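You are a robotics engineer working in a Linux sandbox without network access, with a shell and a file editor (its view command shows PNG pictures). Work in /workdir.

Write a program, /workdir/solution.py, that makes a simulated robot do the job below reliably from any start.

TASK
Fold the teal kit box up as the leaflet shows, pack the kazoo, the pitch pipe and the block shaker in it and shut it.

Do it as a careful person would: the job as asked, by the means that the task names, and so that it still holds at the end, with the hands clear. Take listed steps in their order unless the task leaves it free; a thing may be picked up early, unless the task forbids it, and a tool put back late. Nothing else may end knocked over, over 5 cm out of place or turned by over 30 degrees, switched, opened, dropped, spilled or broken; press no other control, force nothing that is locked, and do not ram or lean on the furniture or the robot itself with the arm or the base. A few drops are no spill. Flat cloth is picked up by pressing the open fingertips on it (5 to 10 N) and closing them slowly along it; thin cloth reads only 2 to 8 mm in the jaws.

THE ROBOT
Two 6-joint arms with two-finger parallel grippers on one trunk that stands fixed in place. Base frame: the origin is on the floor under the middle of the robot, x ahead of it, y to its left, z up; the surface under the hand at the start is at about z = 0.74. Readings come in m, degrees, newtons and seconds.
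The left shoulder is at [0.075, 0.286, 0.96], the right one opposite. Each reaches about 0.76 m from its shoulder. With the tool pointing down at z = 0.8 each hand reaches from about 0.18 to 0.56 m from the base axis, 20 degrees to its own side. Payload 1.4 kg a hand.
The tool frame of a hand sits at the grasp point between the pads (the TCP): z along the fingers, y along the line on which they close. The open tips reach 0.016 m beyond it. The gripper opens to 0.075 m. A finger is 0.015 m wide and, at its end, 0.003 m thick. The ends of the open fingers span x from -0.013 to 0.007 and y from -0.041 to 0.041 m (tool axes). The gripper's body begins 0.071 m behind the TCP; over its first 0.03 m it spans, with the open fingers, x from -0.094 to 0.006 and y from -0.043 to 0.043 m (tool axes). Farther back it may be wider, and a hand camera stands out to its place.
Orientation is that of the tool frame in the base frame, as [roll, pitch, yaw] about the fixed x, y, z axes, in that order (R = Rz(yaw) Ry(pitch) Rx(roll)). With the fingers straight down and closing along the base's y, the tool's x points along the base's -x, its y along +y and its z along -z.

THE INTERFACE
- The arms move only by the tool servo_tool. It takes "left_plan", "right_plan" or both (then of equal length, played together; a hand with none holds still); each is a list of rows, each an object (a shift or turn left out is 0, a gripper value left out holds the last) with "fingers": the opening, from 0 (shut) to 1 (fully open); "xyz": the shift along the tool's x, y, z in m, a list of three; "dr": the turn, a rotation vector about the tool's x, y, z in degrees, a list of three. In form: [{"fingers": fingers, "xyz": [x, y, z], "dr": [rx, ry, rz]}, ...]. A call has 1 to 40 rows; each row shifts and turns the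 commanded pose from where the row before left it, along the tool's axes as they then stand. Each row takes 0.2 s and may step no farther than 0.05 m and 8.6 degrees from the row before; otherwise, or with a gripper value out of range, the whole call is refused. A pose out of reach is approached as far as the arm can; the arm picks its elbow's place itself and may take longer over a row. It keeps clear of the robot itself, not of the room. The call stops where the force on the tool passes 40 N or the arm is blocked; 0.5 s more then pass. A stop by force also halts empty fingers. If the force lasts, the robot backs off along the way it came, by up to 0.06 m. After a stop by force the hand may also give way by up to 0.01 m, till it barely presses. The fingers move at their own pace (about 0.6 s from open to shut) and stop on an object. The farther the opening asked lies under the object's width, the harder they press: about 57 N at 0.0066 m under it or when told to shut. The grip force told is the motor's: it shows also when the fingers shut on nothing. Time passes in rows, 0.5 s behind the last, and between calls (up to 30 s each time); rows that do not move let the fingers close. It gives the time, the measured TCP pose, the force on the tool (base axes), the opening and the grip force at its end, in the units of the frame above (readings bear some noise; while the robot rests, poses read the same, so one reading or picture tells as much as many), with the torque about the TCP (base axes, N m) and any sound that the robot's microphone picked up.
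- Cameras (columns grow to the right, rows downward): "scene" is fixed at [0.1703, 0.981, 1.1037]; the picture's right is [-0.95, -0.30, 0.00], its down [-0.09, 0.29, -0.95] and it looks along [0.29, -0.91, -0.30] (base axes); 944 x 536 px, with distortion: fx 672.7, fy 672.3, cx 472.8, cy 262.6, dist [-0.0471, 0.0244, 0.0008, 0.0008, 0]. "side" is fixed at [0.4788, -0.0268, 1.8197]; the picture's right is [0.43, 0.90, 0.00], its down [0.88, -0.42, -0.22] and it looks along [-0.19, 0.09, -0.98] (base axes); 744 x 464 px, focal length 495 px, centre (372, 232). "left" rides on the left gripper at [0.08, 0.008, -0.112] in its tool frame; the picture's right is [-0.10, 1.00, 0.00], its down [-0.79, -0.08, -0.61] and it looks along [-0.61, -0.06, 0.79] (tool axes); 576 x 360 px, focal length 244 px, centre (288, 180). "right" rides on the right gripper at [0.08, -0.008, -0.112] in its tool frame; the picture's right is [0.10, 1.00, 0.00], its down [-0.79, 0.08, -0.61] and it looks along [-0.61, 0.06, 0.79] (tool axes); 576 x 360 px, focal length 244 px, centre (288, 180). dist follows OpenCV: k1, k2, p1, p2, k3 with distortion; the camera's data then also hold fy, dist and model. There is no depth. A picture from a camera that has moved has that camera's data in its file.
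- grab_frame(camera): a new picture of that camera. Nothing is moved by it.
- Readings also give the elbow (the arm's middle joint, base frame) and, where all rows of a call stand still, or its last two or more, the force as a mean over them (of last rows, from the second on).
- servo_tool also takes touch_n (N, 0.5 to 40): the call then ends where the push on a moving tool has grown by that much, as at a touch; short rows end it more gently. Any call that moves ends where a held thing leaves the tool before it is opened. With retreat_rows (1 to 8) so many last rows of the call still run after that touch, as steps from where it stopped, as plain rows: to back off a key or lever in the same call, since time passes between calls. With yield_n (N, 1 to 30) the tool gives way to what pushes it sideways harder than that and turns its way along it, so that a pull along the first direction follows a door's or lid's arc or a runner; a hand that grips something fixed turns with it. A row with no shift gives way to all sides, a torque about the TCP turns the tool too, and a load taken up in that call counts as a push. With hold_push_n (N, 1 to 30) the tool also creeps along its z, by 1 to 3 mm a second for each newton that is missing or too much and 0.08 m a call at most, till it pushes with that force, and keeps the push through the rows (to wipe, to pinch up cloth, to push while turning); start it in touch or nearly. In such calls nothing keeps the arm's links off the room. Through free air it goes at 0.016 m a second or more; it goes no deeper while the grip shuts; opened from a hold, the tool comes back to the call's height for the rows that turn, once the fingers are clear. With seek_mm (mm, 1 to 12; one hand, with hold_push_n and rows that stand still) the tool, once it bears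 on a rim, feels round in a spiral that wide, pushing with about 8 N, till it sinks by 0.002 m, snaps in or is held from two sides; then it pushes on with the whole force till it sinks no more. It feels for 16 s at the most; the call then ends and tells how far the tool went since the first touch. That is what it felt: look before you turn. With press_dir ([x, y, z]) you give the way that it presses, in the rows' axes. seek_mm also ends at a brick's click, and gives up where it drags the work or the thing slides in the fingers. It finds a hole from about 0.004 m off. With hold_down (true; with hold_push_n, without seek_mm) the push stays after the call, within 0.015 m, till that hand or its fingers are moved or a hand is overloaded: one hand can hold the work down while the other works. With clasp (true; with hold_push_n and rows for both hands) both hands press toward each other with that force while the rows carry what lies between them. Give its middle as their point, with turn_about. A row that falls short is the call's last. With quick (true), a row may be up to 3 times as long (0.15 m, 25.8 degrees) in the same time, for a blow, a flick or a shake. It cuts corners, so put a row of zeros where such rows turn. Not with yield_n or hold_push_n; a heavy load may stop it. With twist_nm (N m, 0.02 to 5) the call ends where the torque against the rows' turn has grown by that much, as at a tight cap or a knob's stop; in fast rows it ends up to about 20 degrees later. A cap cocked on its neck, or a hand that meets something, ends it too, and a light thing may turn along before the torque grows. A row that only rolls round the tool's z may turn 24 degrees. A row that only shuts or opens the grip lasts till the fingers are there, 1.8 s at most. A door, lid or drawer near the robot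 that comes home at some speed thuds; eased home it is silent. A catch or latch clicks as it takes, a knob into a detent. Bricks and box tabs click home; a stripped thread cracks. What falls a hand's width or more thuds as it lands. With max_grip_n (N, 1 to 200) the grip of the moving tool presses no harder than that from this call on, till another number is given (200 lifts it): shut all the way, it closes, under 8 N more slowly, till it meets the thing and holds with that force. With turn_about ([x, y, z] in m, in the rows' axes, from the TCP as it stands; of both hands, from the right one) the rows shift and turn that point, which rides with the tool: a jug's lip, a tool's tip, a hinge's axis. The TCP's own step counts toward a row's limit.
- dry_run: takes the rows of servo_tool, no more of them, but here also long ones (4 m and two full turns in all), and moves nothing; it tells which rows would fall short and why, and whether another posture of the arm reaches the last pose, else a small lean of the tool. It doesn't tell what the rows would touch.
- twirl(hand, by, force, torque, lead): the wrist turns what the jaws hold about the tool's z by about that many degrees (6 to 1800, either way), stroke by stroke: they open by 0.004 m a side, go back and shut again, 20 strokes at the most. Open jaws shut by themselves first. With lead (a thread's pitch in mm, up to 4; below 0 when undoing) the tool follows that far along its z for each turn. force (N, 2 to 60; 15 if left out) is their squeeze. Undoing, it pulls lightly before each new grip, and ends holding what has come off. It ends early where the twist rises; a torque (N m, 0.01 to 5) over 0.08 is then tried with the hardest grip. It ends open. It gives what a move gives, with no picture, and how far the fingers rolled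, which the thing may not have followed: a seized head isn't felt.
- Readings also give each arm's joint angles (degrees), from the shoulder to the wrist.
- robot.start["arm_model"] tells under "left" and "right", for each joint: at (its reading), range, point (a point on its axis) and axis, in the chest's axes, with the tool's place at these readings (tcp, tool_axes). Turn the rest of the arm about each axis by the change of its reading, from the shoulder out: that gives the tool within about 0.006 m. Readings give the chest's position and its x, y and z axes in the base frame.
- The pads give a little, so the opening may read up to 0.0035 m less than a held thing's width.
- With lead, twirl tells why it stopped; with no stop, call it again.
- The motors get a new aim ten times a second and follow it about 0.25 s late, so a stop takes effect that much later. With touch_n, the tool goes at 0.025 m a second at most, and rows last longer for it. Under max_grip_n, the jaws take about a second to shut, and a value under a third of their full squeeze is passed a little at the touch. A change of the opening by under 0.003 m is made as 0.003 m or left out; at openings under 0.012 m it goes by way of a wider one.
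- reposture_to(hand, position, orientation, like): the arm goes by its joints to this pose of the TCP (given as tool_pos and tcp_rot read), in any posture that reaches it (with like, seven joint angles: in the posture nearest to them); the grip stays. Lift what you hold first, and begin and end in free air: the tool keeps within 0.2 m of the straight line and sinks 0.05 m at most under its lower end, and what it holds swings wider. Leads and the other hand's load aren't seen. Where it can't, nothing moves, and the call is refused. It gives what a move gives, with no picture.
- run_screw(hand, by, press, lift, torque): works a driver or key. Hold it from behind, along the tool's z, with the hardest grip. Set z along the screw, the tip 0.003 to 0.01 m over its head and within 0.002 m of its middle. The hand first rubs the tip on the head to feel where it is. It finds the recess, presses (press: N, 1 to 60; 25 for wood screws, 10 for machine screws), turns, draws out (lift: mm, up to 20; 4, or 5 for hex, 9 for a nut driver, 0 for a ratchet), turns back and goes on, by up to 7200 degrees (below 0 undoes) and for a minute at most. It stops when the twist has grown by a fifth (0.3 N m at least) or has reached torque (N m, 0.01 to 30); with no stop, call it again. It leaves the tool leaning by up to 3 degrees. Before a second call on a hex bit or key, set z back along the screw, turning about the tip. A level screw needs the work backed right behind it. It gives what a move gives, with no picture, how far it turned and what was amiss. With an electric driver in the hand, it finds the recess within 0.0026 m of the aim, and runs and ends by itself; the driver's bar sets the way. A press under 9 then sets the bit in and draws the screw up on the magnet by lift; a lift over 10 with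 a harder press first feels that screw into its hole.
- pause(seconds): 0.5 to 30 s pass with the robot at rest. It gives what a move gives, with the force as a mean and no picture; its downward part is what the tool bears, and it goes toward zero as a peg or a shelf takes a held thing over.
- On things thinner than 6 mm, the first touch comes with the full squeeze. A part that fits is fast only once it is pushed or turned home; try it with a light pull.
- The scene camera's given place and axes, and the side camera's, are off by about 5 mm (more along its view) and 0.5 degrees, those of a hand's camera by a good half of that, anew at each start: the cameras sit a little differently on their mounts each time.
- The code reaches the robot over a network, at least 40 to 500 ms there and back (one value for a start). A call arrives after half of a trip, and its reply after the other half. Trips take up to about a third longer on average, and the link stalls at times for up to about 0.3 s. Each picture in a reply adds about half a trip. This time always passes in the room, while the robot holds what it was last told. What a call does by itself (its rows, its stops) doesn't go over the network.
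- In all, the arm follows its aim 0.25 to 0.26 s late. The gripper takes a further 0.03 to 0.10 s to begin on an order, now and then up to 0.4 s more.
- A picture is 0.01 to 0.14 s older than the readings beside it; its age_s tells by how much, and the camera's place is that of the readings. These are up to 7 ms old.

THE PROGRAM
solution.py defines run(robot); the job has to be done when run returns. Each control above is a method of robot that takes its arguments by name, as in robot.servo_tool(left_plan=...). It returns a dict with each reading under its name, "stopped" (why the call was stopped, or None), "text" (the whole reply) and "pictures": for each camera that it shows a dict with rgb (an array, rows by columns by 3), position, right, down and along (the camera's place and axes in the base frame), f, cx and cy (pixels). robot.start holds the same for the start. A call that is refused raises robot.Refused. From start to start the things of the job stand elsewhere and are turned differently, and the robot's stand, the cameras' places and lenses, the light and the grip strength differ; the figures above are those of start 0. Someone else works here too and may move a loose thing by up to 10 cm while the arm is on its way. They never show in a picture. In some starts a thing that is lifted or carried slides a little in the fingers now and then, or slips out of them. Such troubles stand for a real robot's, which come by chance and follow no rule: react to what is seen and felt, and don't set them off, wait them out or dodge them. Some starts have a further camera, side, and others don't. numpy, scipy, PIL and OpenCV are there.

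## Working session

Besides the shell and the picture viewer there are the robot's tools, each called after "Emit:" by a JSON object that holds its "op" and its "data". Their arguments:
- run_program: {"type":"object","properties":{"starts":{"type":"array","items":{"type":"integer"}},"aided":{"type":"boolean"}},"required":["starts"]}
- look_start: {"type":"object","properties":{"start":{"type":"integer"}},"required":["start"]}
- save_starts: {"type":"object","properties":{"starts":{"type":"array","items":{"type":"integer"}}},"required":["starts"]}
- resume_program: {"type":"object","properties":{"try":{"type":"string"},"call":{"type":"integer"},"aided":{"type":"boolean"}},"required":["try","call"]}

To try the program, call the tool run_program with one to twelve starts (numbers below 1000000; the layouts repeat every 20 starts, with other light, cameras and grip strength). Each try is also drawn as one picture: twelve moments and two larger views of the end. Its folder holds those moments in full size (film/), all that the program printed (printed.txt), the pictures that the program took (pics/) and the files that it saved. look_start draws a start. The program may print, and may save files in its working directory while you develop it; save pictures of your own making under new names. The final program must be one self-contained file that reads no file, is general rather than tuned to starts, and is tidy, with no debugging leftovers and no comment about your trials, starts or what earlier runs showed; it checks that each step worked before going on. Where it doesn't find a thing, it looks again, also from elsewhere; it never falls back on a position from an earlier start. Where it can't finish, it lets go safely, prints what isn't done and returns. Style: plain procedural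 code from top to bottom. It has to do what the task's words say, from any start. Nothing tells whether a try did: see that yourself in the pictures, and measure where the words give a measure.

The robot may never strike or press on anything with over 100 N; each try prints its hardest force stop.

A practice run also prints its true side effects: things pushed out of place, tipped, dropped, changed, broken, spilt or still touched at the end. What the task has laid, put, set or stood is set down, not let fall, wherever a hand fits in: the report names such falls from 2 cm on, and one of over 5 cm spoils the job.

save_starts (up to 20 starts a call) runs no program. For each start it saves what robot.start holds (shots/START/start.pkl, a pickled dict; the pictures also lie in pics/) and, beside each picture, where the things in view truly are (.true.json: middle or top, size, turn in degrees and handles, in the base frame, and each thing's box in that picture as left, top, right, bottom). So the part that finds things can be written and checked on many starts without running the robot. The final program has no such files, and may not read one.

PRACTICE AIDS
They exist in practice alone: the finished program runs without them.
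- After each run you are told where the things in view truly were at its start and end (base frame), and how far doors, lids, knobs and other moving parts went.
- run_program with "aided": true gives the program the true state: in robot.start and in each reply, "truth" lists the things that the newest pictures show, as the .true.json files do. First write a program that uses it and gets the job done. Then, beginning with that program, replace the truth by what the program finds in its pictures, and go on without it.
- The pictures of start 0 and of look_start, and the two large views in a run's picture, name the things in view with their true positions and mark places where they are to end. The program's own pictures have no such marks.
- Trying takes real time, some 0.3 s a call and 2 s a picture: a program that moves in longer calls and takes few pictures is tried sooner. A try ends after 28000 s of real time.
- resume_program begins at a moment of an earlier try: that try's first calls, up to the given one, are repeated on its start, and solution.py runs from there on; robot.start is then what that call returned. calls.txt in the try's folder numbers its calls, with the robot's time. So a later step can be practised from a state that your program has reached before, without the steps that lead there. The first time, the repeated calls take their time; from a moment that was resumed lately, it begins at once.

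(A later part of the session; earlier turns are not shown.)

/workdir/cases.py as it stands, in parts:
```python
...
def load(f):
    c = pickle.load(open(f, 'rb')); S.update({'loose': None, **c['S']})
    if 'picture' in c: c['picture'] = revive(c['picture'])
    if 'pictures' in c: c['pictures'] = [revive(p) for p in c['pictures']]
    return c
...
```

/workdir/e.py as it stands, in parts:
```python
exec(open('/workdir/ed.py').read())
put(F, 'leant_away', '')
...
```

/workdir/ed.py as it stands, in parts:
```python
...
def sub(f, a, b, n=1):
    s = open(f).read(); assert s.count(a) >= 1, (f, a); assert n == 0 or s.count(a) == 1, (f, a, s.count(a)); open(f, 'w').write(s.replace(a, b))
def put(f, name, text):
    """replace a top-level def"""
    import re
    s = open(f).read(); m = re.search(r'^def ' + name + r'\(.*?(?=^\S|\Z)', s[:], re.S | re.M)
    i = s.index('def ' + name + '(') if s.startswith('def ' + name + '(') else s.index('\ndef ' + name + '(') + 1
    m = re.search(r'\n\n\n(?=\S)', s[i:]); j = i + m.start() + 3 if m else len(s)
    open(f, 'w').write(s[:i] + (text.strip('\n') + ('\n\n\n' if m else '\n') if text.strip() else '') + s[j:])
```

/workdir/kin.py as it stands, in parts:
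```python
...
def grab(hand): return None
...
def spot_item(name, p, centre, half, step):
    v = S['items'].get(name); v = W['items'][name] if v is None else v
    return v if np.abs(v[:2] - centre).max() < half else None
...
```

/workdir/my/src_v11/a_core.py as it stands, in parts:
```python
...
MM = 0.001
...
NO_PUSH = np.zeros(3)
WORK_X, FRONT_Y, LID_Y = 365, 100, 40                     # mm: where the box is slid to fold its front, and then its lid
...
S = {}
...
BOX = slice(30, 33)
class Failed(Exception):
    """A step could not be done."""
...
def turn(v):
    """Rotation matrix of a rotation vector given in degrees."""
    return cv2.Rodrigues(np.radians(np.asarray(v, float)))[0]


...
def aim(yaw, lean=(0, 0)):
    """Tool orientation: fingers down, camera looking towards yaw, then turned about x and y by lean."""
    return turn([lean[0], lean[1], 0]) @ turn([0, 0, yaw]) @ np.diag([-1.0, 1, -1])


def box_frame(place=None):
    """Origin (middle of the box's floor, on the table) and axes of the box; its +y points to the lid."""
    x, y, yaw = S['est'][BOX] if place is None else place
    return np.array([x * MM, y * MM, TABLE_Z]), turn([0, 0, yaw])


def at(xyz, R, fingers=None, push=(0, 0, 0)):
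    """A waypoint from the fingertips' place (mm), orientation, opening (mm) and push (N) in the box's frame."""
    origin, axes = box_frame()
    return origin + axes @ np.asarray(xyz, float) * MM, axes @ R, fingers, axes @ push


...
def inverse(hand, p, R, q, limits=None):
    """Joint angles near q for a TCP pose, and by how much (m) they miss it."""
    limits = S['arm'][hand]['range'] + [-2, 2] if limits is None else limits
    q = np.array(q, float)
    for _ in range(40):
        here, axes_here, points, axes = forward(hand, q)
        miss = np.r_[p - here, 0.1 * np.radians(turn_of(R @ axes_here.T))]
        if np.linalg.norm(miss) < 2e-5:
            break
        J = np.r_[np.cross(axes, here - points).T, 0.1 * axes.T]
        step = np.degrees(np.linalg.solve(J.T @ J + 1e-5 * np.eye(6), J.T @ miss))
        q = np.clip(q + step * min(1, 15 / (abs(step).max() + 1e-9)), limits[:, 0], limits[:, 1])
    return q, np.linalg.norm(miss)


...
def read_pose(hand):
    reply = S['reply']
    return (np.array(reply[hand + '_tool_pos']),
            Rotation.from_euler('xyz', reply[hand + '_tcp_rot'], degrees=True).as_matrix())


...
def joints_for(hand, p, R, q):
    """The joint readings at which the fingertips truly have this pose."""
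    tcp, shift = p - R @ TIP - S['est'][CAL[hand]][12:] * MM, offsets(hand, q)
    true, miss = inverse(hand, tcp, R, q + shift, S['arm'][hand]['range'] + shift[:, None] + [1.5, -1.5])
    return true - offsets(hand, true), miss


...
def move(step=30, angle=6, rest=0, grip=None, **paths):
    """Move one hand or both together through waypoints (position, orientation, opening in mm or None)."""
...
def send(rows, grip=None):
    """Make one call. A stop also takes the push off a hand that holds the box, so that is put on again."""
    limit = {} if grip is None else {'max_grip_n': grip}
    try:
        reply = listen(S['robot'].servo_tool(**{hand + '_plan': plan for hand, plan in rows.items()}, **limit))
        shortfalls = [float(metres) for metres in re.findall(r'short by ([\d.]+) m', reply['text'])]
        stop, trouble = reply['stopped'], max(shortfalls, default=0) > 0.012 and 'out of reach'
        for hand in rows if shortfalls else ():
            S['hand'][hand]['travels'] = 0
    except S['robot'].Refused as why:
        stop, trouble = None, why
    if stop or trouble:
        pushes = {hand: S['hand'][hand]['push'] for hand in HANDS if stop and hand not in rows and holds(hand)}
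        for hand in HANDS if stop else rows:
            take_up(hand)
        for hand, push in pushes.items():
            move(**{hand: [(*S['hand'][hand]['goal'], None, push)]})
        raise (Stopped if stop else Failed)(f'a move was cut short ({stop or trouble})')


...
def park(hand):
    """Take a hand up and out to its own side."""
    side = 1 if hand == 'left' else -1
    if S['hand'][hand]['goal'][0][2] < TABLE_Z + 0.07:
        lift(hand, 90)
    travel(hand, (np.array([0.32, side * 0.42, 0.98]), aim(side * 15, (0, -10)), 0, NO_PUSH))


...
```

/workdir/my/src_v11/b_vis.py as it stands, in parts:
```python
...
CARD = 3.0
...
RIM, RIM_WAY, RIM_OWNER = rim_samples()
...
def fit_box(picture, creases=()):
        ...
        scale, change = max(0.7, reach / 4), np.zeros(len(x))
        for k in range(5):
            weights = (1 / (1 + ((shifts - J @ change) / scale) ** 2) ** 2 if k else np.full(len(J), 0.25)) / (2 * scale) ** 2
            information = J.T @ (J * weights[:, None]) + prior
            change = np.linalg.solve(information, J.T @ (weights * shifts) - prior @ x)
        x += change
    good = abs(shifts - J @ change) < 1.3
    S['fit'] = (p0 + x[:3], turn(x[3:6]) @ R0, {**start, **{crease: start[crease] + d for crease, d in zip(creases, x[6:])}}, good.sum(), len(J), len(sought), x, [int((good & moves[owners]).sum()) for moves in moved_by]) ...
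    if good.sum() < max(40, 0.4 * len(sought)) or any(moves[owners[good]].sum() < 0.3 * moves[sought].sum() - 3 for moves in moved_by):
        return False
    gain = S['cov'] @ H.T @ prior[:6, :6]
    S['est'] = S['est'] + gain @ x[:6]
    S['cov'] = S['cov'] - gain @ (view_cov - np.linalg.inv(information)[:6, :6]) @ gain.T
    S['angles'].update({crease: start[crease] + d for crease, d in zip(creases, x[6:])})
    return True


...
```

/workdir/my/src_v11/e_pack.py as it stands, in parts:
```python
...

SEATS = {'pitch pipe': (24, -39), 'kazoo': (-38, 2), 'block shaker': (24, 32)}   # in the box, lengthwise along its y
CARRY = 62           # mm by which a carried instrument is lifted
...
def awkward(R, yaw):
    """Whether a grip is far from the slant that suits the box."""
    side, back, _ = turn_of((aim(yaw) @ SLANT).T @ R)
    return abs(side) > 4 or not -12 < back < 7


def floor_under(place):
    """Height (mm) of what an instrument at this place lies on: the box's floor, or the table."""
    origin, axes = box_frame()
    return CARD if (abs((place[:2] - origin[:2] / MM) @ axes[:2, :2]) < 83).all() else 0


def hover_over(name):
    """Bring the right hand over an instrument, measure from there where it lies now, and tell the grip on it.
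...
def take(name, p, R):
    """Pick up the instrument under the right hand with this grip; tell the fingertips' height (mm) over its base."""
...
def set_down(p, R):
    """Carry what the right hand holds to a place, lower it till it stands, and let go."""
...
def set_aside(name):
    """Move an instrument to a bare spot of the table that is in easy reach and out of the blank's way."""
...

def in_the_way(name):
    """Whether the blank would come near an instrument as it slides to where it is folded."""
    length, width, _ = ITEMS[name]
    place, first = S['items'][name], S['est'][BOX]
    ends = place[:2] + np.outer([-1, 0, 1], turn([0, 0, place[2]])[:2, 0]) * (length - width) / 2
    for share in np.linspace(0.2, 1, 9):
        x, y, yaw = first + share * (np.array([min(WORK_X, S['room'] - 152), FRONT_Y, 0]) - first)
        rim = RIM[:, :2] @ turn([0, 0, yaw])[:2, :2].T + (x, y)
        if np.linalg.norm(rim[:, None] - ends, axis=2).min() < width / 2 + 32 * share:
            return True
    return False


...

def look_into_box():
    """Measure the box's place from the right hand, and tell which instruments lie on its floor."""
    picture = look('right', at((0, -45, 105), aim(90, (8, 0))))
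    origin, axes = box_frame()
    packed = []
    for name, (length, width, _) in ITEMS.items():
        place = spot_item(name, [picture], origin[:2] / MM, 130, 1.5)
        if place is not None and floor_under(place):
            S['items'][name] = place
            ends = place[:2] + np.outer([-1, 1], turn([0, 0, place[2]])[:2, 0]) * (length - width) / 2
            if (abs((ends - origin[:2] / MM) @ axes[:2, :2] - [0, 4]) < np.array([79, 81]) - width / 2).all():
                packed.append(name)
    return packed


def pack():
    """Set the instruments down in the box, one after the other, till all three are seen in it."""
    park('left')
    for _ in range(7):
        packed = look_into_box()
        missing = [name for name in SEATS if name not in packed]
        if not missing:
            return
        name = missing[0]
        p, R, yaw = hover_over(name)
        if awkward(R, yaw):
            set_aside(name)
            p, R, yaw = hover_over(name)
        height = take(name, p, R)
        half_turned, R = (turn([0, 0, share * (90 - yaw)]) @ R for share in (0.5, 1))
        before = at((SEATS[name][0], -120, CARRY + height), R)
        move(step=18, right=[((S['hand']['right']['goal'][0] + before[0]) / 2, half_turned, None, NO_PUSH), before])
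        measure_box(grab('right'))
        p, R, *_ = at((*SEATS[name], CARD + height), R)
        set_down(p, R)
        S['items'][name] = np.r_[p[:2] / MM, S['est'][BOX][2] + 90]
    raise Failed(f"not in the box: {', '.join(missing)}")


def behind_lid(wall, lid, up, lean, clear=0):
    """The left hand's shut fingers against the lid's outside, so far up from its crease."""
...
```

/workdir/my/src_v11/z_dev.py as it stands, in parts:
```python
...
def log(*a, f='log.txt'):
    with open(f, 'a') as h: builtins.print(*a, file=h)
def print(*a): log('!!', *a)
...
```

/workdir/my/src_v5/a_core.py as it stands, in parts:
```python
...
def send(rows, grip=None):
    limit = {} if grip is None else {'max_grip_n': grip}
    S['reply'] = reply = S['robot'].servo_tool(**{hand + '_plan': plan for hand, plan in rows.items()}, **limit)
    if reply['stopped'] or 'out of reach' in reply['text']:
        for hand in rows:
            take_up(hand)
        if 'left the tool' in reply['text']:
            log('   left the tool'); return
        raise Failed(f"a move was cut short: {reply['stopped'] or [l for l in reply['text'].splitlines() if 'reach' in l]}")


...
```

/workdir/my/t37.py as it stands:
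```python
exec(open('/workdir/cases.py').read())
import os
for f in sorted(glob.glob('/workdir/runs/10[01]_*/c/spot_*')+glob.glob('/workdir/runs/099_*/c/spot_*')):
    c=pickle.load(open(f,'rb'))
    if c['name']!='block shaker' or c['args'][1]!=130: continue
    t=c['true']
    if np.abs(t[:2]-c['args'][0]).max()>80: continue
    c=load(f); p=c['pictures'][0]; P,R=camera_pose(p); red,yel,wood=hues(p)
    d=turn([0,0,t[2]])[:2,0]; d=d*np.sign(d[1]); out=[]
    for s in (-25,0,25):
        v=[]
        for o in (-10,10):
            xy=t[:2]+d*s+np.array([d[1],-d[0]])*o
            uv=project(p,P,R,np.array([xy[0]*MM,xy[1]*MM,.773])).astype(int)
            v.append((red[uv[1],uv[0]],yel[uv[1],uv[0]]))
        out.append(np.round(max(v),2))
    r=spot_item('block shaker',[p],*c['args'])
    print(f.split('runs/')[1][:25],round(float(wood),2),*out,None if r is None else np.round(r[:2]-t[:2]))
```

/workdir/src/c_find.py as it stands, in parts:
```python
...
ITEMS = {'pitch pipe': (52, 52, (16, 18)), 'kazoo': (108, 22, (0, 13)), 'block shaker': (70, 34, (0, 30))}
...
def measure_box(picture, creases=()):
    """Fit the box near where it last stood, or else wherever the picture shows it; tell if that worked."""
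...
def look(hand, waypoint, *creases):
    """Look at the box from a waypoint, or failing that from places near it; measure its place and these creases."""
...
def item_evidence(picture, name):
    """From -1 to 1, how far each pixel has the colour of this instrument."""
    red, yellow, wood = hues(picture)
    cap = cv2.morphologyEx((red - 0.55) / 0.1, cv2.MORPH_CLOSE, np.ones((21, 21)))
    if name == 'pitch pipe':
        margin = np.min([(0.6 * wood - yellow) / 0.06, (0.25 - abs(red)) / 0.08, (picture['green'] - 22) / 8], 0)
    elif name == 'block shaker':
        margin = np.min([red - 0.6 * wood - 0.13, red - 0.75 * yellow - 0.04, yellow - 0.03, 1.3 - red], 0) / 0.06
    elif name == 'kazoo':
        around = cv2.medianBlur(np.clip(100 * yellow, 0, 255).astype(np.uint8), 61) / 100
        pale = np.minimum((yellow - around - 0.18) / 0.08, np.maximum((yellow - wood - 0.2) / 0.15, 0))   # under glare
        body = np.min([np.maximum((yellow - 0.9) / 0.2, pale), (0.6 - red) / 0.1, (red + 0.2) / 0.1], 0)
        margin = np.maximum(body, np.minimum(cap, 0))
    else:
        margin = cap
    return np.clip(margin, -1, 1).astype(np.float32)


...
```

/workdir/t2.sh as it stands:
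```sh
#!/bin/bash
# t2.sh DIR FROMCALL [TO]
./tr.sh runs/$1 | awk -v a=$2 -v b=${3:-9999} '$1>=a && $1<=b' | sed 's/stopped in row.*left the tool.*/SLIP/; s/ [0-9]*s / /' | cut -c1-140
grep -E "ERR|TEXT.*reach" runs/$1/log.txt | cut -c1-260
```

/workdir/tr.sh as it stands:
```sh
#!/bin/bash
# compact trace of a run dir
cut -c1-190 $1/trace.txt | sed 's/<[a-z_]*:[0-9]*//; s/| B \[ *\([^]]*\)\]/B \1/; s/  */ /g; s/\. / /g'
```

```bash
cd /workdir && python3 - <<'E'
import glob,re
for d in sorted(glob.glob('runs/101_*')+glob.glob('runs/099_*')):
    L=open(d+'/trace.txt').read().splitlines()
    i=[k for k,l in enumerate(L) if 'click' in l][0]
    j=min(k for k in range(i) if 'roll_inner_wall' in L[k])
    print(d[-7:],[re.search(r'g([\d.]+/\d+)',l)[1] for l in L[j:i+4] if 'close_on' in l and '| r[' in l])
E
sed -n '319,327p' runs/101_start22/calls.txt | cut -c1-420; ./t2.sh 101_start22 365 457 | grep -v '| l\[' | cut -c1-120 | tail -75
```

```text
_start1 ['10.4/19', '8.6/26', '8.6/26', '8.8/24', '8.8/23']
start11 ['10.5/19', '8.5/29', '8.5/29', '8.6/28', '8.6/27', '8.8/30', '8.8/31']
start13 ['11.2/18', '9.3/19', '9.0/18', '9.0/34', '9.0/33']
start14 ['11.5/15', '8.8/24', '8.8/24', '8.8/19', '8.8/19', '9.1/22', '8.8/22']
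start15 ['10.3/18', '8.4/28', '8.4/28', '9.1/16', '9.1/16']
start24 ['10.5/20', '9.6/16', '8.4/31', '9.0/26', '8.7/26']
start25 ['9.6/18', '8.4/30', '8.4/29', '8.8/20', '8.8/20']
start26 ['11.2/16', '9.6/17', '8.6/29', '9.1/18', '9.1/17']
start29 ['10.1/19', '9.5/16', '8.8/31', '8.8/23', '8.8/23']
_start3 ['11.2/16', '9.7/17', '8.8/28', '9.2/16', '8.8/32']
start39 ['9.0/23', '8.7/22', '9.0/18', '9.0/17']
_start7 ['10.2/19', '8.7/26', '8.7/26', '9.0/19', '9.0/19']
start20 ['8.9/27', '8.6/26', '8.9/25', '8.9/25']
start22 ['10.4/19', '8.5/28', '8.5/28', '10.7/26', '10.4/27', '13.7/16', '13.7/16', '14.1/16', '14.1/16', '14.1/16', '14.1/16', '14.1/17', '14.1/16', '14.4/17', '14.1/16', '8.5/36', '8.5/36', '9.2/25', '9.2/24', '11.5/22', '11.5/22', '11.8/22', '11.8/22', '11.8/22', '11.8/22', '11.8/21', '11.8/22', '11.8/21', '11.8/21', '8.9/18', '8.9/17', '9.6/30', '9.6/30']
start25 ['9.6/16', '8.4/27', '8.4/28', '8.8/20', '8.8/19', '8.8/24', '8.8/24']
start28 ['10.6/20', '9.9/16', '8.6/28', '8.8/26', '8.8/26']
start30 ['10.7/20', '8.6/24', '8.6/23', '8.8/21', '8.8/21']
start32 ['10.1/22', '9.7/17', '9.0/34', '8.6/35']
start36 ['10.1/17', '8.6/27', '8.6/27', '8.9/22', '8.9/22']
start37 ['10.0/16', '8.6/26', '8.6/25', '8.9/20', '8.9/20']
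start38 ['10.2/22', '9.2/17', '8.3/36', '8.9/27', '8.9/27']
start41 ['9.4/19', '9.1/17', '9.0/19', '9.0/18']
start43 ['9.9/18', '8.7/27', '8.7/26', '9.0/18', '9.0/17']
start55 ['9.7/20', '9.2/18', '9.2/16', '9.0/17', '9.0/17']
319 898.6 s servo_tool
320 900.2 s servo_tool
321 901.2 s servo_tool
322 903.6 s servo_tool
323 905.5 s servo_tool
324 906.8 s servo_tool
325 907.8 s servo_tool
326 909.9 s servo_tool
327 911.2 s servo_tool
365 roll_inner_wall:1194 | B 355 38 -2 | r[ -47.2 -113.2 55 ] g68.8/0 F[-0 1 2.] 
366 roll_inner_wall:1195 | FW82 nFE100 WT34 IW65 fFE89 B 355 38 -2 | r[-48.7 -69.2 51.2] g54.0/0 F[-2 -5 1.] 
367 insist:277 | nFE88 WT34 IW67 B 354 39 -2 | r[-49.9 -72.2 42.4] g40.3/0 F[-2 -3 2.] 
368 insist:277 | nS84 FW84 WT36 IW83 B 354 39 -2 | r[-49.5 -73.8 32.1] g40.3/1 F[-1 1 2.] 
369 insist:277 | nS85 FW83 WT38 IW85 B 354 39 -2 | r[-48.5 -74 22.7] g50.7/1 F[1 3 5.] 
370 insist:277 | nS87 FW85 nFE89 WT42 IW93 B 354 38 -2 | r[-49.5 -74.6 18.3] g41.8/1 F[-2 -0 2.] 
371 insist:277 | nS88 FW88 WT52 IW102 B 354 38 -2 | r[-49.3 -78.4 12.9] g31.4/1 F[-1 -0 2.] 
372 insist:277 | FW89 WT54 IW109 B 354 37 -1 | r[-49.1 -79.4 13.3] g21.1/1 F[ 0 -1 2.] 
373 insist:277 | FW90 WT55 IW115 B 354 37 -1 | r[-48.7 -81.6 14.4] g14.8/2 F[-1 -4 -1.] 
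374 insist:277 | fS92 B 355 37 -1 | r[-50.3 -83.7 18.7] g14.8/1 F[-4 -2 0.] 
375 insist:277 | fS90 B 354 37 -1 | r[-51.4 -83.7 14.1] g14.8/1 F[-3 -3 3.] 
376 insist:277 | WT57 IW114 B 354 37 -1 | r[-52.3 -83.7 12.3] g14.8/1 F[-2 -2 7.] 
377 insist:277 | WT62 IW110 B 354 37 -1 | r[-52.7 -83.8 11.1] g14.4/1 F[-2 -2 12.] 
378 close_on:331 | nFE90 WT64 IW115 fFE90 B 355 38 -2 | r[-53 -85.7 11 ] g8.5/36 F[-2 0 13.] 
379 close_on:331 | B 355 38 -2 | r[-53 -85.7 11 ] g8.5/36 F[-1 0 13.] 
380 insist:277 | WT64 IW113 B 355 38 -2 | r[-52.2 -85.4 13.3] g12.6/0 F[0 0 2.] 
381 insist:277 | WT70 IW106 B 355 38 -2 | r[-51.5 -83.6 4.5] g12.6/1 F[ 1 1 16.] 
382 close_on:331 | WT72 IW108 B 355 38 -2 | r[-51.4 -85 4 ] g9.2/25 F[ 2 2 15.] 
383 close_on:331 | B 355 38 -2 | r[-51.7 -84.7 4 ] g9.2/24 F[ 3 1 16.] 
384 insist:277 | WT71 B 355 38 -2 | r[-50.6 -85.2 6.6] g12.9/0 F[ 0 -0 1.] 
385 insist:277 | WT73 IW106 B 355 38 -2 | r[-52.8 -83.7 -0.8] g13.3/1 F[ 9 1 16.] 
386 close_on:331 | B 355 38 -2 | r[-52.4 -82.4 -0.6] g11.5/22 F[ 6 1 16.] 
387 close_on:331 | B 355 38 -2 | r[-52.4 -82.4 -0.6] g11.5/22 F[ 6 2 17.] 
388 insist:277 | B 355 38 -2 | r[-52 -83.8 -0.5] g15.5/1 F[ 5 -0 16.] 
389 insist:277 | B 355 38 -2 | r[-52.9 -84.4 -1.3] g15.5/1 F[ 6 0 19.] 
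390 close_on:331 | B 354 38 -2 | r[-53.4 -82.9 -1.5] g11.8/22 F[ 6 1 20.] 
391 close_on:331 | B 354 38 -2 | r[-53.5 -82.9 -1.5] g11.8/22 F[ 5 1 19.] 
392 insist:277 | B 354 38 -2 | r[-52.4 -84 -1.2] g15.9/1 F[ 2 0 19.] 
393 insist:277 | B 354 38 -2 | r[-52.5 -83.8 -1.4] g15.9/1 F[ 2 -1 20.] 
394 close_on:331 | B 354 38 -2 | r[-53.1 -82.3 -1.3] g11.8/22 F[ 4 -0 19.] 
395 close_on:331 | B 354 38 -2 | r[-53.1 -82.3 -1.3] g11.8/22 F[ 4 1 20.] 
396 insist:277 | B 354 38 -2 | r[-52.4 -83.8 -1.5] g15.9/1 F[ 3 -2 20.] 
397 insist:277 | B 354 38 -2 | r[-52.4 -83.8 -1.5] g15.9/1 F[ 2 -1 20.] 
398 close_on:331 | B 354 38 -2 | r[-52.8 -82.2 -1.1] g11.8/21 F[ 3 0 20.] 
399 close_on:331 | B 354 38 -2 | r[-52.8 -82.2 -1.1] g11.8/22 F[ 4 1 20.] 
400 insist:277 | B 354 38 -2 | r[-53.2 -84.1 -1.7] g15.5/0 F[ 3 -1 22.] 
401 insist:277 | B 354 38 -2 | r[-53.2 -84.1 -1.7] g15.5/0 F[ 3 -1 21.] 
402 close_on:331 | WT74 IW105 B 354 38 -2 | r[-52.9 -82.2 -1.3] g11.8/21 F[ 4 -0 21.] 
403 close_on:331 | B 354 38 -2 | r[-53 -82.3 -1.4] g11.8/21 F[ 4 -0 21.] 
404 insist:277 | B 354 38 -2 | r[-52.6 -83.7 -1.3] g15.5/0 F[ 3 -2 22.] 
406 insist:277 | WT72 IW107 B 354 38 -2 | r[-51.6 -85.5 10.6] g35.5/0 F[ 1 1 -1.] 
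407 insist:277 | WT71 B 354 38 -2 | r[-65.2 -96 124.7] g35.5/0 F[ 2 -1 -1.] 
408 travel:248 | WT70 IW108 B 354 38 -2 | r[ -43.1 -481.4 207.2] g0.0/43 F[ 2 -1 1.] 
427 travel:248 | B 357 37 -2 | r[ -13.9 -163.9 115.3] g75.1/0 F[ 1 -0 2.] 
430 travel:248 | nS82 FW52 WT40 IW71 fFE87 B 357 37 -2 | r[ -25.6 -189.6 165.5] g75.1/0 F[-0 1 -1.] 
432 roll_inner_wall:1194 | nFE83 B 357 37 -2 | r[ -47.7 -113.4 53.2] g68.8/0 F[-2 -0 1.] 
433 roll_inner_wall:1195 | FW80 nFE96 WT37 IW65 fFE89 B 357 38 -2 | r[-48.5 -69 50.5] g54.0/1 F[-2 -5 1.] 
434 insist:277 | FW81 nFE89 WT36 IW67 B 357 38 -2 | r[-49.6 -72.1 41.7] g40.3/0 F[-3 -2 2.] 
435 insist:277 | nS84 FW83 WT38 IW81 B 357 38 -2 | r[-49.5 -74 31.9] g40.3/1 F[-1 -1 5.] 
436 insist:277 | nS86 WT41 IW84 B 357 38 -2 | r[-49 -74.5 21.8] g50.7/1 F[-0 4 4.] 
437 insist:277 | nS88 FW85 WT45 IW93 B 357 37 -2 | r[-49.6 -75.2 17.4] g42.2/1 F[-1 -0 3.] 
438 insist:277 | nS89 FW87 WT55 IW100 B 358 36 -1 | r[-49.3 -79.1 13.4] g31.8/1 F[-2 -1 2.] 
439 insist:277 | FW88 nFE90 WT56 IW106 B 358 36 -1 | r[-48.4 -78.7 11.8] g21.5/1 F[-2 -1 3.] 
440 insist:277 | fS91 FW90 WT58 IW113 B 358 36 -1 | r[-48.6 -81.5 13.5] g14.8/1 F[-2 -2 0.] 
441 insist:277 | fS92 B 358 36 -1 | r[-49.9 -83.7 17.3] g14.8/2 F[-3 -2 -1.] 
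442 insist:277 | fS90 B 358 36 -1 | r[-50.7 -83.6 12.4] g14.8/2 F[-5 -2 4.] 
443 insist:277 | WT60 IW111 B 358 36 -1 | r[-51.3 -83.4 11.7] g14.8/2 F[-3 -1 7.] 
444 insist:277 | nS88 WT69 IW103 B 358 36 -1 | r[-51.8 -83.5 9.7] g14.8/1 F[-2 0 12.] 
445 close_on:331 | WT72 IW108 B 358 36 -1 | r[-52.1 -85.7 9.4] g8.9/18 F[-1 1 13.] 
446 close_on:331 | B 358 36 -1 | r[-52.1 -85.7 9.4] g8.9/17 F[-2 -0 12.] 
447 insist:277 | WT71 fFE90 B 358 36 -1 | r[-51.4 -85.5 12.1] g12.9/0 F[-0 -1 2.] 
448 insist:277 | nS89 WT81 IW98 B 358 36 -1 | r[-50.2 -83.6 0.8] g12.9/0 F[-1 -1 16.] heard: click, click 
449 close_on:331 | IW99 B 358 36 -1 | r[-49.8 -84.7 1 ] g9.6/30 F[ 0 2 15.] 
450 close_on:331 | B 358 36 -1 | r[-49.8 -84.7 1 ] g9.6/30 F[-0 1 15.] 
451 insist:277 | FW90 WT80 B 358 36 -1 | r[-48.9 -84.9 3.9] g13.3/0 F[-0 -0 1.] 
452 insist:277 | FW90 B 358 36 -2 | r[-50.7 -87 10 ] g30.3/0 F[ 3 2 -1.] 
453 insist:277 | B 358 36 -2 | r[-64.4 -97.7 104.3] g30.3/0 F[ 3 2 -2.] 
454 travel:248 | B 358 36 -2 | r[ -40.9 -485.6 198.5] g0.0/40 F[ 3 -2 1.] 
   TEXT right hand out of reach, approached as far as the arm can: row 1 (row 1: the arm can't take that pose from this 
   TEXT right hand out of reach, approached as far as the arm can: row 1 (row 1: the arm can't take that pose from this 
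   TEXT right hand out of reach, approached as far as the arm can: row 1 (row 1: the arm can't take that pose from this 
   TEXT right hand out of reach, approached as far as the arm can: row 1 (row 1: the arm can't take that pose from this 
   TEXT right hand out of reach, approached as far as the arm can: row 1 (row 1: the arm can't take that pose from this 
   TEXT right hand out of reach, approached as far as the arm can: row 1 (row 1: the arm can't take that pose from this 
```

```bash
cd /workdir && ./t2.sh 101_start20 155 168; cat > my/t20.py <<'E'
exec(open('/workdir/cases.py').read())
s,_=pickle.load(open('/workdir/runs/101_start20/st_2.pkl','rb')); S.update(s)
S['est'][BOX]=(376,103,-3); h='left'
for roll in (30,34,37,40,43):
    R=box_frame()[1]@turn([0,roll,0])@aim(-90); p=np.array([0.304,0.11,0.753]); q=S['hand'][h]['q']
    for i in range(4):
        q,m=joints_for(h,p,R,q); print(roll,q.round(1),round(m*1000,1))
print(S['arm'][h]['range'])
E
python3 my/t20.py
```

```text
156 pinch:1043 | B 375 105 -4 | l[-89.8 -0.1 6.2] g74.9/0 F[ 1 -0 2.] 
157 pinch:1046 | B 375 105 -4 | l[-90.4 0.1 -0.6] g74.9/0 F[-1 -1 15.] 
158 pinch:1055 | nS45 B 375 105 -4 | l[-82.8 0.8 -0.2] g58.1/5 F[-1 -2 20.] 
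159 pinch:1058 | nS91 B 375 105 -4 | l[-72.7 1.7 16.3] g47.5/0 F[-3 -1 20.] 
160 pinch:1061 | nS112 B 375 105 -4 | l[-69 2.3 11.3] g29.7/0 F[-4 -2 18.] 
161 pinch:1063 | nS114 B 375 105 -4 | l[-68.4 2.3 11 ] g28.1/0 F[-4 -1 18.] 
162 pinch:1064 | nS109 B 381 109 -2 | l[-72.5 2.6 13.1] g13.9/2 F[ 1 -2 3.] SLIP
163 pinch:1064 | B 381 109 -2 | r[ -2.1 -141.6 -0.8] g0.0/43 F[ 2 -1 15.] 
165 insist:277 | B 381 109 -2 | r[ -1.1 -140.1 1.6] g0.0/43 F[ 4 1 -2.] 
166 insist:277 | B 381 109 -2 | r[ -3.8 -138 117.4] g0.0/43 F[-1 -1 -2.] 
167 travel:248 | B 381 109 -2 | r[ -28.4 -522.4 246.1] g0.0/43 F[-2 2 -3.] 
168 travel:248 | nS69 B 408 118 1 | l[ -4.2 67.3 131.6] g74.6/0 F[ 3 -1 -0.] 
30 [ 34.7  56.8  77.7  76.4  76.1 -60.4] 0.0
30 [ 34.7  56.8  77.7  76.4  76.1 -60.4] 0.0
30 [ 34.7  56.8  77.7  76.4  76.1 -60.4] 0.0
30 [ 34.7  56.8  77.7  76.4  76.1 -60.4] 0.0
34 [ 34.   61.   71.8  82.1  74.7 -62.1] 0.0
34 [ 34.   61.   71.8  82.1  74.7 -62.1] 0.0
34 [ 34.   61.   71.8  82.1  74.7 -62.1] 0.0
34 [ 34.   61.   71.8  82.1  74.7 -62.1] 0.0
37 [ 33.5  64.2  67.1  86.5  73.6 -63.4] 0.0
37 [ 33.5  64.2  67.1  86.5  73.6 -63.4] 0.1
37 [ 33.5  64.2  67.1  86.5  73.6 -63.4] 0.1
37 [ 33.5  64.2  67.1  86.5  73.6 -63.4] 0.1
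40 [ 33.   67.8  61.7  86.7  72.7 -64.7] 21.3
40 [ 33.   67.8  61.7  86.5  72.7 -64.7] 22.3
40 [ 33.   67.8  61.7  86.5  72.7 -64.7] 22.3
40 [ 33.   67.8  61.7  86.5  72.7 -64.7] 22.3
43 [ 32.5  71.8  55.   86.7  71.8 -66. ] 47.8
43 [ 32.5  71.8  54.9  86.5  71.8 -66. ] 48.9
43 [ 32.5  71.8  54.9  86.5  71.8 -66. ] 48.9
43 [ 32.5  71.8  54.9  86.5  71.8 -66. ] 48.9
[[-148.  173.]
 [ -88.  118.]
 [   2.  175.]
 [ -88.   88.]
 [   2.  178.]
 [-118.  118.]]
```

```bash
cd /workdir && cat ed.py && python3 - <<'E'
exec(open('/workdir/ed.py').read())
sub(A,"""        J = np.r_[np.cross(axes, here - points).T, 0.1 * axes.T]
""","""        J = np.r_[np.cross(axes, here - points).T, 0.1 * axes.T]
        J *= np.where(J.T @ miss < 0, q > limits[:, 0], q < limits[:, 1])   # a joint at its end can't help
""")
sub(A,"""        for hand in rows if shortfalls else ():
            S['hand'][hand]['travels'] = 0
""","""        for hand in rows:
            if f'{hand} hand out of reach' in reply['text']:   # the robot counts on from the turn that it has reached
                S['hand'][hand].update(command=(S['hand'][hand]['command'][0], read_pose(hand)[1]), travels=0)
""")
sub(B,"""    if good.sum() < max(40, 0.4 * len(sought)) or""","""    as_expected = not creases and np.linalg.norm(x[:3]) < 6
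    if good.sum() < max(40, (0.3 if as_expected else 0.4) * len(sought)):
        return False
    if""")
sub(C,"""        margin = np.min([red - 0.6 * wood - 0.13, red - 0.75 * yellow - 0.04, yellow - 0.03, 1.3 - red], 0) / 0.06
""","""        least = np.where(cv2.blur(picture['teal'], (151, 151)) > -0.2, 0.22, 0.6 * wood + 0.13)   # amid teal, or on wood
        margin = np.min([red - least, red - 0.75 * yellow - 0.04, yellow - 0.03, 1.3 - red], 0) / 0.06
""")
E
python3 my/t20.py | tail -16 | head -10; python3 my/t37.py | cut -c1-100; cat fits.py
```

```text
A, B, C, F, P, M, Z = ['/workdir/src/' + x for x in ('a_core.py', 'b_vis.py', 'c_find.py', 'd_fold.py', 'e_pack.py', 'f_main.py', 'z_dev.py')]
def sub(f, a, b, n=1):
    s = open(f).read(); assert s.count(a) >= 1, (f, a); assert n == 0 or s.count(a) == 1, (f, a, s.count(a)); open(f, 'w').write(s.replace(a, b))
def put(f, name, text):
    """replace a top-level def"""
    import re
    s = open(f).read(); m = re.search(r'^def ' + name + r'\(.*?(?=^\S|\Z)', s[:], re.S | re.M)
    i = s.index('def ' + name + '(') if s.startswith('def ' + name + '(') else s.index('\ndef ' + name + '(') + 1
    m = re.search(r'\n\n\n(?=\S)', s[i:]); j = i + m.start() + 3 if m else len(s)
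    open(f, 'w').write(s[:i] + (text.strip('\n') + ('\n\n\n' if m else '\n') if text.strip() else '') + s[j:])
37 [ 33.5  64.2  67.1  86.5  73.6 -63.4] 0.0
37 [ 33.5  64.2  67.1  86.5  73.6 -63.4] 0.0
40 [ 33.   64.6  67.   86.7  72.7 -64. ] 4.5
40 [ 33.   64.4  67.2  86.5  72.7 -64. ] 4.7
40 [ 33.   64.4  67.2  86.5  72.7 -64. ] 4.7
40 [ 33.   64.4  67.2  86.5  72.7 -64. ] 4.7
43 [ 32.6  64.8  67.1  86.7  71.9 -64.5] 9.2
43 [ 32.6  64.6  67.3  86.5  71.9 -64.5] 9.5
43 [ 32.6  64.6  67.3  86.5  71.9 -64.5] 9.5
43 [ 32.6  64.6  67.3  86.5  71.9 -64.5] 9.5
099_start1/c/spot_701_90. 0.32 [0.53 0.33] [0.5  0.28] [0.46 0.24] [ 3. 10.]
099_start11/c/spot_639_88 0.34 [0.44 0.31] [0.41 0.27] [0.36 0.23] [6. 9.]
099_start13/c/spot_556_84 0.31 [0.44 0.24] [0.42 0.21] [0.38 0.18] [3. 8.]
099_start14/c/spot_626_85 0.35 [0.59 0.34] [0.54 0.31] [0.53 0.3 ] [-1. 11.]
099_start15/c/spot_784_10 0.31 [0.46 0.3 ] [0.39 0.23] [0.39 0.21] [1. 7.]
099_start24/c/spot_621_91 0.29 [0.46 0.26] [0.39 0.21] [0.38 0.19] [ 1. 10.]
099_start26/c/spot_638_90 0.34 [0.5  0.31] [0.46 0.3 ] [0.4  0.24] [4. 9.]
099_start29/c/spot_600_86 0.33 [0.53 0.31] [0.49 0.32] [0.49 0.24] [4. 9.]
099_start3/c/spot_763_97. 0.4 [0.51 0.23] [0.44 0.2 ] [0.42 0.2 ] [3. 7.]
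099_start3/c/spot_780_103 0.4 [0.55 0.3 ] [0.42 0.16] [0.41 0.16] [3. 7.]
099_start39/c/spot_634_95 0.23 [0.8  0.57] [0.79 0.5 ] [0.76 0.58] [ 3. 25.]
099_start39/c/spot_651_10 0.23 [0.5 0.2] [0.44 0.13] [0.39 0.09] [ 4. 17.]
099_start7/c/spot_604_93. 0.34 [0.48 0.29] [0.44 0.26] [0.39 0.22] [2. 5.]
101_start20/c/spot_639_88 0.33 [0.51 0.3 ] [0.47 0.25] [0.47 0.24] [-0. 11.]
101_start22/c/spot_728_96 0.29 [0.39 0.21] [0.33 0.14] [0.29 0.13] [ 1. 22.]
101_start22/c/spot_750_10 0.29 [0.68 0.32] [0.34 0.18] [0.32 0.16] [ 1. 18.]
101_start25/c/spot_656_87 0.39 [0.46 0.27] [0.4  0.22] [0.4  0.22] [-0.  9.]
101_start28/c/spot_606_85 0.32 [0.49 0.28] [0.46 0.24] [0.47 0.24] [-1. 11.]
101_start30/c/spot_647_88 0.35 [0.5  0.32] [0.45 0.26] [0.47 0.28] [0. 5.]
101_start32/c/spot_617_84 0.36 [0.41 0.31] [0.36 0.25] [0.35 0.22] [2. 7.]
101_start32/c/spot_640_90 0.36 [0.43 0.31] [0.37 0.25] [0.34 0.25] [1. 6.]
101_start36/c/spot_710_88 0.35 [0.54 0.33] [0.54 0.3 ] [0.48 0.24] [-1.  8.]
101_start37/c/spot_608_86 0.4 [0.47 0.29] [0.36 0.26] [0.34 0.23] [1. 9.]
101_start37/c/spot_634_93 0.4 [0.44 0.3 ] [0.4  0.25] [0.36 0.21] [-0.  7.]
101_start37/c/spot_656_99 0.4 [0.46 0.3 ] [0.4  0.24] [0.34 0.22] [1. 6.]
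101_start37/c/spot_679_10 0.4 [0.45 0.23] [0.39 0.26] [0.34 0.22] [-0.  9.]
101_start37/c/spot_710_11 0.4 [0.44 0.3 ] [0.4  0.25] [0.34 0.21] [1. 6.]
101_start37/c/spot_732_11 0.4 [0.44 0.3 ] [0.41 0.26] [0.35 0.22] [1. 9.]
101_start37/c/spot_754_12 0.4 [0.84 0.58] [0.62 0.47] [0.52 0.37] [ 2. 18.]
101_start37/c/spot_785_13 0.4 [0.86 0.6 ] [0.58 0.47] [0.52 0.37] [ 2. 18.]
101_start38/c/spot_565_83 0.27 [0.44 0.22] [0.39 0.17] [0.37 0.16] [1. 9.]
101_start41/c/spot_691_86 0.37 [0.48 0.35] [0.45 0.29] [0.32 0.21] [1. 8.]
101_start43/c/spot_656_87 0.35 [0.53 0.32] [0.51 0.29] [0.48 0.31] [3. 8.]
101_start55/c/spot_682_91 0.34 [0.48 0.26] [0.44 0.23] [0.39 0.19] [-1.  6.]
exec(open('/workdir/cases.py').read())
import sys
from multiprocessing import Pool
cv2.setNumThreads(1)
def one(f):
    c=load(f); S['fit']=None; ok=fit_box(c['picture'],c['creases']); t=S['fit'] or [0]*6
    return f.split('runs/')[1].replace('/c/fit','').replace('start','').rsplit('_',1)[0],int(c['ok']),int(ok),int(t[3]),int(t[5]),(S['est'][BOX]-c['box']).round().astype(int).tolist()
if __name__=='__main__':
    fs=[f for p in sys.argv[1:] for f in sorted(glob.glob(f'/workdir/runs/{p}'))]
    for r in Pool(2).map(one,fs):
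        if not (r[1] and r[2] and r[3]>0.55*r[4]): print(*r)
```

```bash
cd /workdir && cat > my/seats.py <<'E'
import glob,re,sys,numpy as np
for d in sorted(f for r in sys.argv[1:] for f in glob.glob(f'runs/{r}_*')):
    T=open(d+'/log.txt').read().split('== 10')[-1].split('== 11')[0]; box=None; o={}
    for l in T.splitlines():
        m=re.search(r'box \[(.*?)\] err \[(.*?)\]',l)
        if m and ' ok ' in l: box=np.array(m[1].split(),float)-np.array(m[2].split(),float)
        m=re.search(r'spot (\w+) .*true \[(.*?)\]',l)
        if m and box is not None:
            t=np.array(m[2].split(),float); a=np.radians(box[2]); r=(t[:2]-box[:2])@np.array([[np.cos(a),-np.sin(a)],[np.sin(a),np.cos(a)]])
            if (abs(r)<80).all(): o.setdefault(m[1],(*r.round().astype(int).tolist(),int(t[3]),int(t[4])))
    print(d[5:],o)
E
python3 my/seats.py 099 101
```

```text
099_start1 {'pitch': (24, -36, 12, 0), 'kazoo': (-40, -4, 16, 0), 'block': (21, 36, 18, 0)}
099_start11 {'pitch': (25, -37, 12, 0), 'kazoo': (-40, -5, 16, 0), 'block': (22, 37, 18, 0)}
099_start13 {'pitch': (24, -39, 12, 0), 'kazoo': (-38, 4, 16, 0), 'block': (24, 41, 18, 0)}
099_start14 {'pitch': (22, -38, 12, 0), 'kazoo': (-35, -3, 16, 0), 'block': (22, 38, 18, 0)}
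099_start15 {'pitch': (23, -43, 12, 0), 'kazoo': (-37, -1, 16, 0), 'block': (25, 32, 18, 0)}
099_start24 {'pitch': (23, -36, 12, 0), 'kazoo': (-37, -2, 16, 0), 'block': (24, 42, 18, 0)}
099_start25 {}
099_start26 {'pitch': (23, -34, 12, 0), 'kazoo': (-37, -5, 16, 0), 'block': (23, 33, 18, 0)}
099_start29 {'pitch': (23, -39, 12, 0), 'kazoo': (-37, 3, 16, 0), 'block': (23, 40, 18, 0)}
099_start3 {'pitch': (24, -38, 12, 0), 'kazoo': (-37, 2, 16, 0), 'block': (20, 49, 18, 0)}
099_start39 {'pitch': (26, -35, 12, 0), 'kazoo': (-38, 7, 16, 0), 'block': (23, 51, 35, 34)}
099_start7 {'pitch': (22, -36, 12, 0), 'kazoo': (-39, 10, 16, 0), 'block': (24, 31, 18, 0)}
101_start20 {'pitch': (24, -35, 12, 0), 'kazoo': (-37, 14, 16, 0), 'block': (27, 35, 18, 0)}
101_start22 {'pitch': (26, -37, 12, 0), 'kazoo': (-38, 9, 16, 0), 'block': (28, 32, 18, 0)}
101_start25 {'pitch': (23, -43, 12, 0), 'kazoo': (-36, 8, 16, 0), 'block': (27, 27, 18, 0)}
101_start28 {'pitch': (25, -37, 12, 0), 'kazoo': (-38, 3, 16, 0), 'block': (25, 39, 18, 0)}
101_start30 {'pitch': (25, -40, 12, 0), 'kazoo': (-37, 4, 16, 0), 'block': (24, 31, 18, 0)}
101_start32 {'pitch': (24, -39, 12, 0), 'kazoo': (-36, 4, 16, 0), 'block': (28, 31, 18, 0)}
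101_start36 {'pitch': (26, -40, 12, 0), 'kazoo': (-36, -5, 16, 0), 'block': (26, 34, 18, 0)}
101_start37 {'pitch': (24, -43, 12, 0), 'kazoo': (-35, 4, 16, 0), 'block': (27, 37, 18, 0)}
101_start38 {'pitch': (24, -40, 12, 0), 'kazoo': (-36, -3, 16, 0), 'block': (29, 35, 18, 0)}
101_start41 {'pitch': (25, -37, 12, 0), 'kazoo': (-36, -3, 16, 0), 'block': (26, 40, 18, 0)}
101_start43 {'pitch': (23, -37, 12, 0), 'kazoo': (-38, 11, 16, 0), 'block': (25, 34, 18, 0)}
101_start55 {'pitch': (26, -42, 12, 0), 'kazoo': (-34, 0, 16, 0), 'block': (27, 29, 18, 0)}
```

```bash
cd /workdir && python3 - <<'E'
exec(open('/workdir/ed.py').read())
sub(P,"SEATS = {'pitch pipe': (24, -39), 'kazoo': (-38, 2), 'block shaker': (24, 32)} ","SEATS = {'kazoo': (-40, 2), 'pitch pipe': (24, -40), 'block shaker': (22, 31)} ")
put(P,'look_into_box','''
def ends_of(name):
    """The middles (mm) of an instrument's two rounded ends, where it was last seen."""
    (length, width, _), place = ITEMS[name], S['items'][name]
    return place[:2] + np.outer([-1, 1], turn([0, 0, place[2]])[:2, 0]) * (length - width) / 2


def lies_in_box(name):
    origin, axes = box_frame()
    ends = (ends_of(name) - origin[:2] / MM) @ axes[:2, :2]
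    return (abs(ends - [0, 9]) < np.array([79, 86]) - ITEMS[name][1] / 2).all()


def look_into_box():
    """Measure the box's place from the right hand, and tell which instruments lie on its floor."""
    picture = look('right', at((0, -45, 105), aim(90, (8, 0))))
    places = {name: spot_item(name, [picture], S['est'][BOX][:2], 130, 1.5) for name in ITEMS}
    seen = {name: place for name, place in places.items() if place is not None and floor_under(place)}
    S['items'].update(seen)
    return [name for name in seen if lies_in_box(name)]
''')
put(P,'pack','''
def pack():
    """Set the instruments down in the box, one after the other, till all three are seen in it."""
    park('left')
    for _ in range(7):
        packed = look_into_box()
        for name in (name for name in SEATS if name not in packed):
            p, R, yaw = hover_over(name)
            if not lies_in_box(name):
                break
        else:
            return
        if awkward(R, yaw):
            set_aside(name)
            p, R, yaw = hover_over(name)
        height = take(name, p, R)
        half_turned, R = (turn([0, 0, share * (90 - yaw)]) @ R for share in (0.5, 1))
        before = at((SEATS[name][0], -120, CARRY + height), R)
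        move(step=18, right=[((S['hand']['right']['goal'][0] + before[0]) / 2, half_turned, None, NO_PUSH), before])
        measure_box(grab('right'))
        p, R, *_ = at((*SEATS[name], CARD + height), R)
        set_down(p, R)
        S['items'][name] = np.r_[p[:2] / MM, S['est'][BOX][2] + 90]
    raise Failed(f'the {name} does not come to lie in the box')
''')
s=open(P).read()
i=s.index('def ends_of'); j=s.index('def lies_in_box'); blk=s[i:j]; s=s[:i]+s[j:]
s=s.replace('def in_the_way',blk.replace('[-1, 1]','[-1, 0, 1]').replace('ends_of','spine_of').replace("The middles (mm) of an instrument's two rounded ends, where it was last seen.","Points (mm) along an instrument's middle, up to half its width from its ends, where it was last seen.")+'def in_the_way')
s=s.replace('''    ends = (ends_of(name) - origin[:2] / MM) @ axes[:2, :2]
    return (abs(ends - [0, 9])''','''    spine = (spine_of(name) - origin[:2] / MM) @ axes[:2, :2]
    return (abs(spine - [0, 9])''')
open(P,'w').write(s)
put(P,'in_the_way','''
def in_the_way(name):
    """Whether the blank would come near an instrument as it slides to where it is folded."""
    first = S['est'][BOX]
    for share in np.linspace(0.2, 1, 9):
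        x, y, yaw = first + share * (np.array([min(WORK_X, S['room'] - 152), FRONT_Y, 0]) - first)
        rim = RIM[:, :2] @ turn([0, 0, yaw])[:2, :2].T + (x, y)
        if np.linalg.norm(rim[:, None] - spine_of(name), axis=2).min() < ITEMS[name][1] / 2 + 32 * share:
            return True
    return False
''')
E
python3 spots.py '099_*' '101_*' 2>&1 | cut -c1-400; python3 kin.py 40 0 1 2 3 4 5 6 7 8 9 10 11 12 13 14 15 16 17 18 19 2>&1 | cut -c1-200
```

```text
pitch pipe 178 58 missed [('099_25_1051_119', 372), ('101_37_758_123', 150), ('099_25_675_84', 150), ('099_25_753_92', 150), ('099_15_641_77', 150), ('099_25_819_96', 150)]
  low  [('099_1_593_68', 1, 150, 0.3, 0.31), ('099_25_1044_118', 1, 150, 0.34, 0.33), ('099_24_535_71', 3, 372, 0.35, 0.42), ('099_29_022_8', 2, 372, 0.42, 0.61), ('099_15_674_82', 1, 150, 0.42, 0.39)]
  fp   [('099_11_559_64', 1, 130, 0.5, 0.36), ('099_1_581_63', 1, 130, 0.48, 0.34), ('099_24_523_66', 1, 130, 0.47, 0.35), ('099_29_511_62', 1, 130, 0.47, 0.33)]
kazoo 132 54 missed [('101_22_024_9', 372), ('101_43_028_9', 372), ('099_11_592_75', 150)]
  low  [('099_39_585_80', 1, 150, 0.52, 0.51), ('101_25_029_9', 2, 372, 0.56, 0.46), ('099_25_031_12', 3, 372, 0.57, 0.48), ('099_25_034_15', 4, 372, 0.57, 0.48), ('099_25_037_18', 5, 372, 0.57, 0.49)]
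  fp   [('101_22_024_9', 2, 372, 0.61, 0.41), ('101_43_028_9', 2, 372, 0.6, 0.47), ('101_30_609_75', 1, 130, 0.13, 0.13), ('101_38_519_70', 1, 130, 0.13, 0.13)]
  yaw close [3. 3. 4. 4. 5. 7.] far [4. 4. 4. 5. 6. 8.]
block shaker 114 77 missed [('099_7_030_13', 372), ('099_39_609_88', 150)]
  low  [('099_7_028_10', 2, 372, 0.13, 0.15), ('101_22_024_10', 2, 372, 0.23, 0.44), ('099_13_541_79', 1, 150, 0.31, 0.48), ('101_32_025_10', 2, 372, 0.32, 0.5), ('099_39_616_90', 1, 150, 0.35, 0.58)]
  fp   [('099_7_030_13', 3, 372, 0.18, 0.17), ('099_14_553_67', 1, 130, 0.13, 0.09), ('099_3_716_86', 1, 130, 0.13, 0.08), ('099_13_539_78', 1, 130, 0.13, 0.09)]
  yaw close [4. 5. 6. 6. 6. 7.] far [ 4.  4.  4.  6.  6. 11.]
0 438 1558s x>0.242 dry49 aside pitc[ 370. -210.   16.]; aside bloc[ 365. -305.    9.]; slide[365. 100.]; slide[360.  40.]; slide[378.  40.]; OK
1 467 1647s x>0.223 dry129 slide[317. 100.]; slide[341. 100.]; slide[334. 100.]; slide[349.  40.]; slide[329.  40.]; slide[361.  40.]; aside kazo[ 370. -210.  -13.]; aside pitc[ 370. -210.   11.]; OK
2 426 1521s x>0.249 dry40 aside bloc[ 370. -210.   17.]; slide[365. 100.]; slide[360.  40.]; slide[378.  40.]; OK
3 454 1608s x>0.209 dry97 slide[324. 100.]; slide[348. 100.]; slide[341. 100.]; slide[356.  40.]; slide[336.  40.]; slide[368.  40.]; aside kazo[ 405. -250.   12.]; OK
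4 427 1526s x>0.249 dry49 slide[365. 100.]; slide[360.  40.]; slide[378.  40.]; aside kazo[ 370. -210.  -24.]; OK
5 435 1559s x>0.217 dry56 aside pitc[ 370. -210.   15.]; slide[347. 100.]; slide[365. 100.]; slide[360.  40.]; slide[378.  40.]; OK
6 439 1559s x>0.249 dry47 aside kazo[ 370. -210.   11.]; slide[365. 100.]; slide[360.  40.]; slide[378.  40.]; aside bloc[ 370. -210.  -30.]; OK
7 453 1610s x>0.238 dry79 aside kazo[ 370. -210.    5.]; slide[330. 100.]; slide[354. 100.]; slide[347. 100.]; slide[360.  40.]; slide[342.  40.]; slide[374.  40.]; OK
8 438 1552s x>0.249 dry49 aside kazo[ 370. -210.    7.]; aside pitc[ 365. -305.   10.]; slide[365. 100.]; slide[360.  40.]; slide[378.  40.]; OK
9 428 1533s x>0.242 dry44 slide[365. 100.]; slide[360.  40.]; slide[378.  40.]; aside kazo[ 370. -210.    6.]; OK
10 438 1556s x>0.249 dry52 aside bloc[ 370. -210.   15.]; aside pitc[ 365. -305.    8.]; slide[365. 100.]; slide[360.  40.]; slide[378.  40.]; OK
11 427 1531s x>0.249 dry53 slide[365. 100.]; slide[360.  40.]; slide[378.  40.]; aside kazo[ 355. -210.  -11.]; OK
12 438 1556s x>0.249 dry58 aside pitc[ 400. -210.    5.]; aside bloc[ 365. -300.    9.]; slide[365. 100.]; slide[360.  40.]; slide[378.  40.]; OK
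13 405 1465s x>0.242 dry37 slide[360.  40.]; slide[378.  40.]; OK
14 426 1526s x>0.249 dry43 aside pitc[ 370. -235.    4.]; slide[365. 100.]; slide[360.  40.]; slide[378.  40.]; OK
15 440 1546s x>0.240 dry61 slide[365. 100.]; slide[360.  40.]; slide[378.  40.]; aside pitc[ 370. -210.    9.]; aside bloc[ 370. -210.    5.]; OK
16 467 1628s x>0.199 dry124 slide[322. 100.]; slide[346. 100.]; slide[339. 100.]; slide[354.  40.]; slide[334.  40.]; slide[366.  40.]; aside kazo[ 330. -210.   17.]; aside pitc[ 330. -210.    4.]; OK
17 426 1528s x>0.249 dry48 aside pitc[ 370. -210.   15.]; slide[365. 100.]; slide[360.  40.]; slide[378.  40.]; OK
18 426 1525s x>0.249 dry37 aside bloc[ 435. -310.    6.]; slide[365. 100.]; slide[360.  40.]; slide[378.  40.]; OK
19 414 1509s x>0.249 dry32 slide[365. 100.]; slide[360.  40.]; slide[378.  40.]; OK
```

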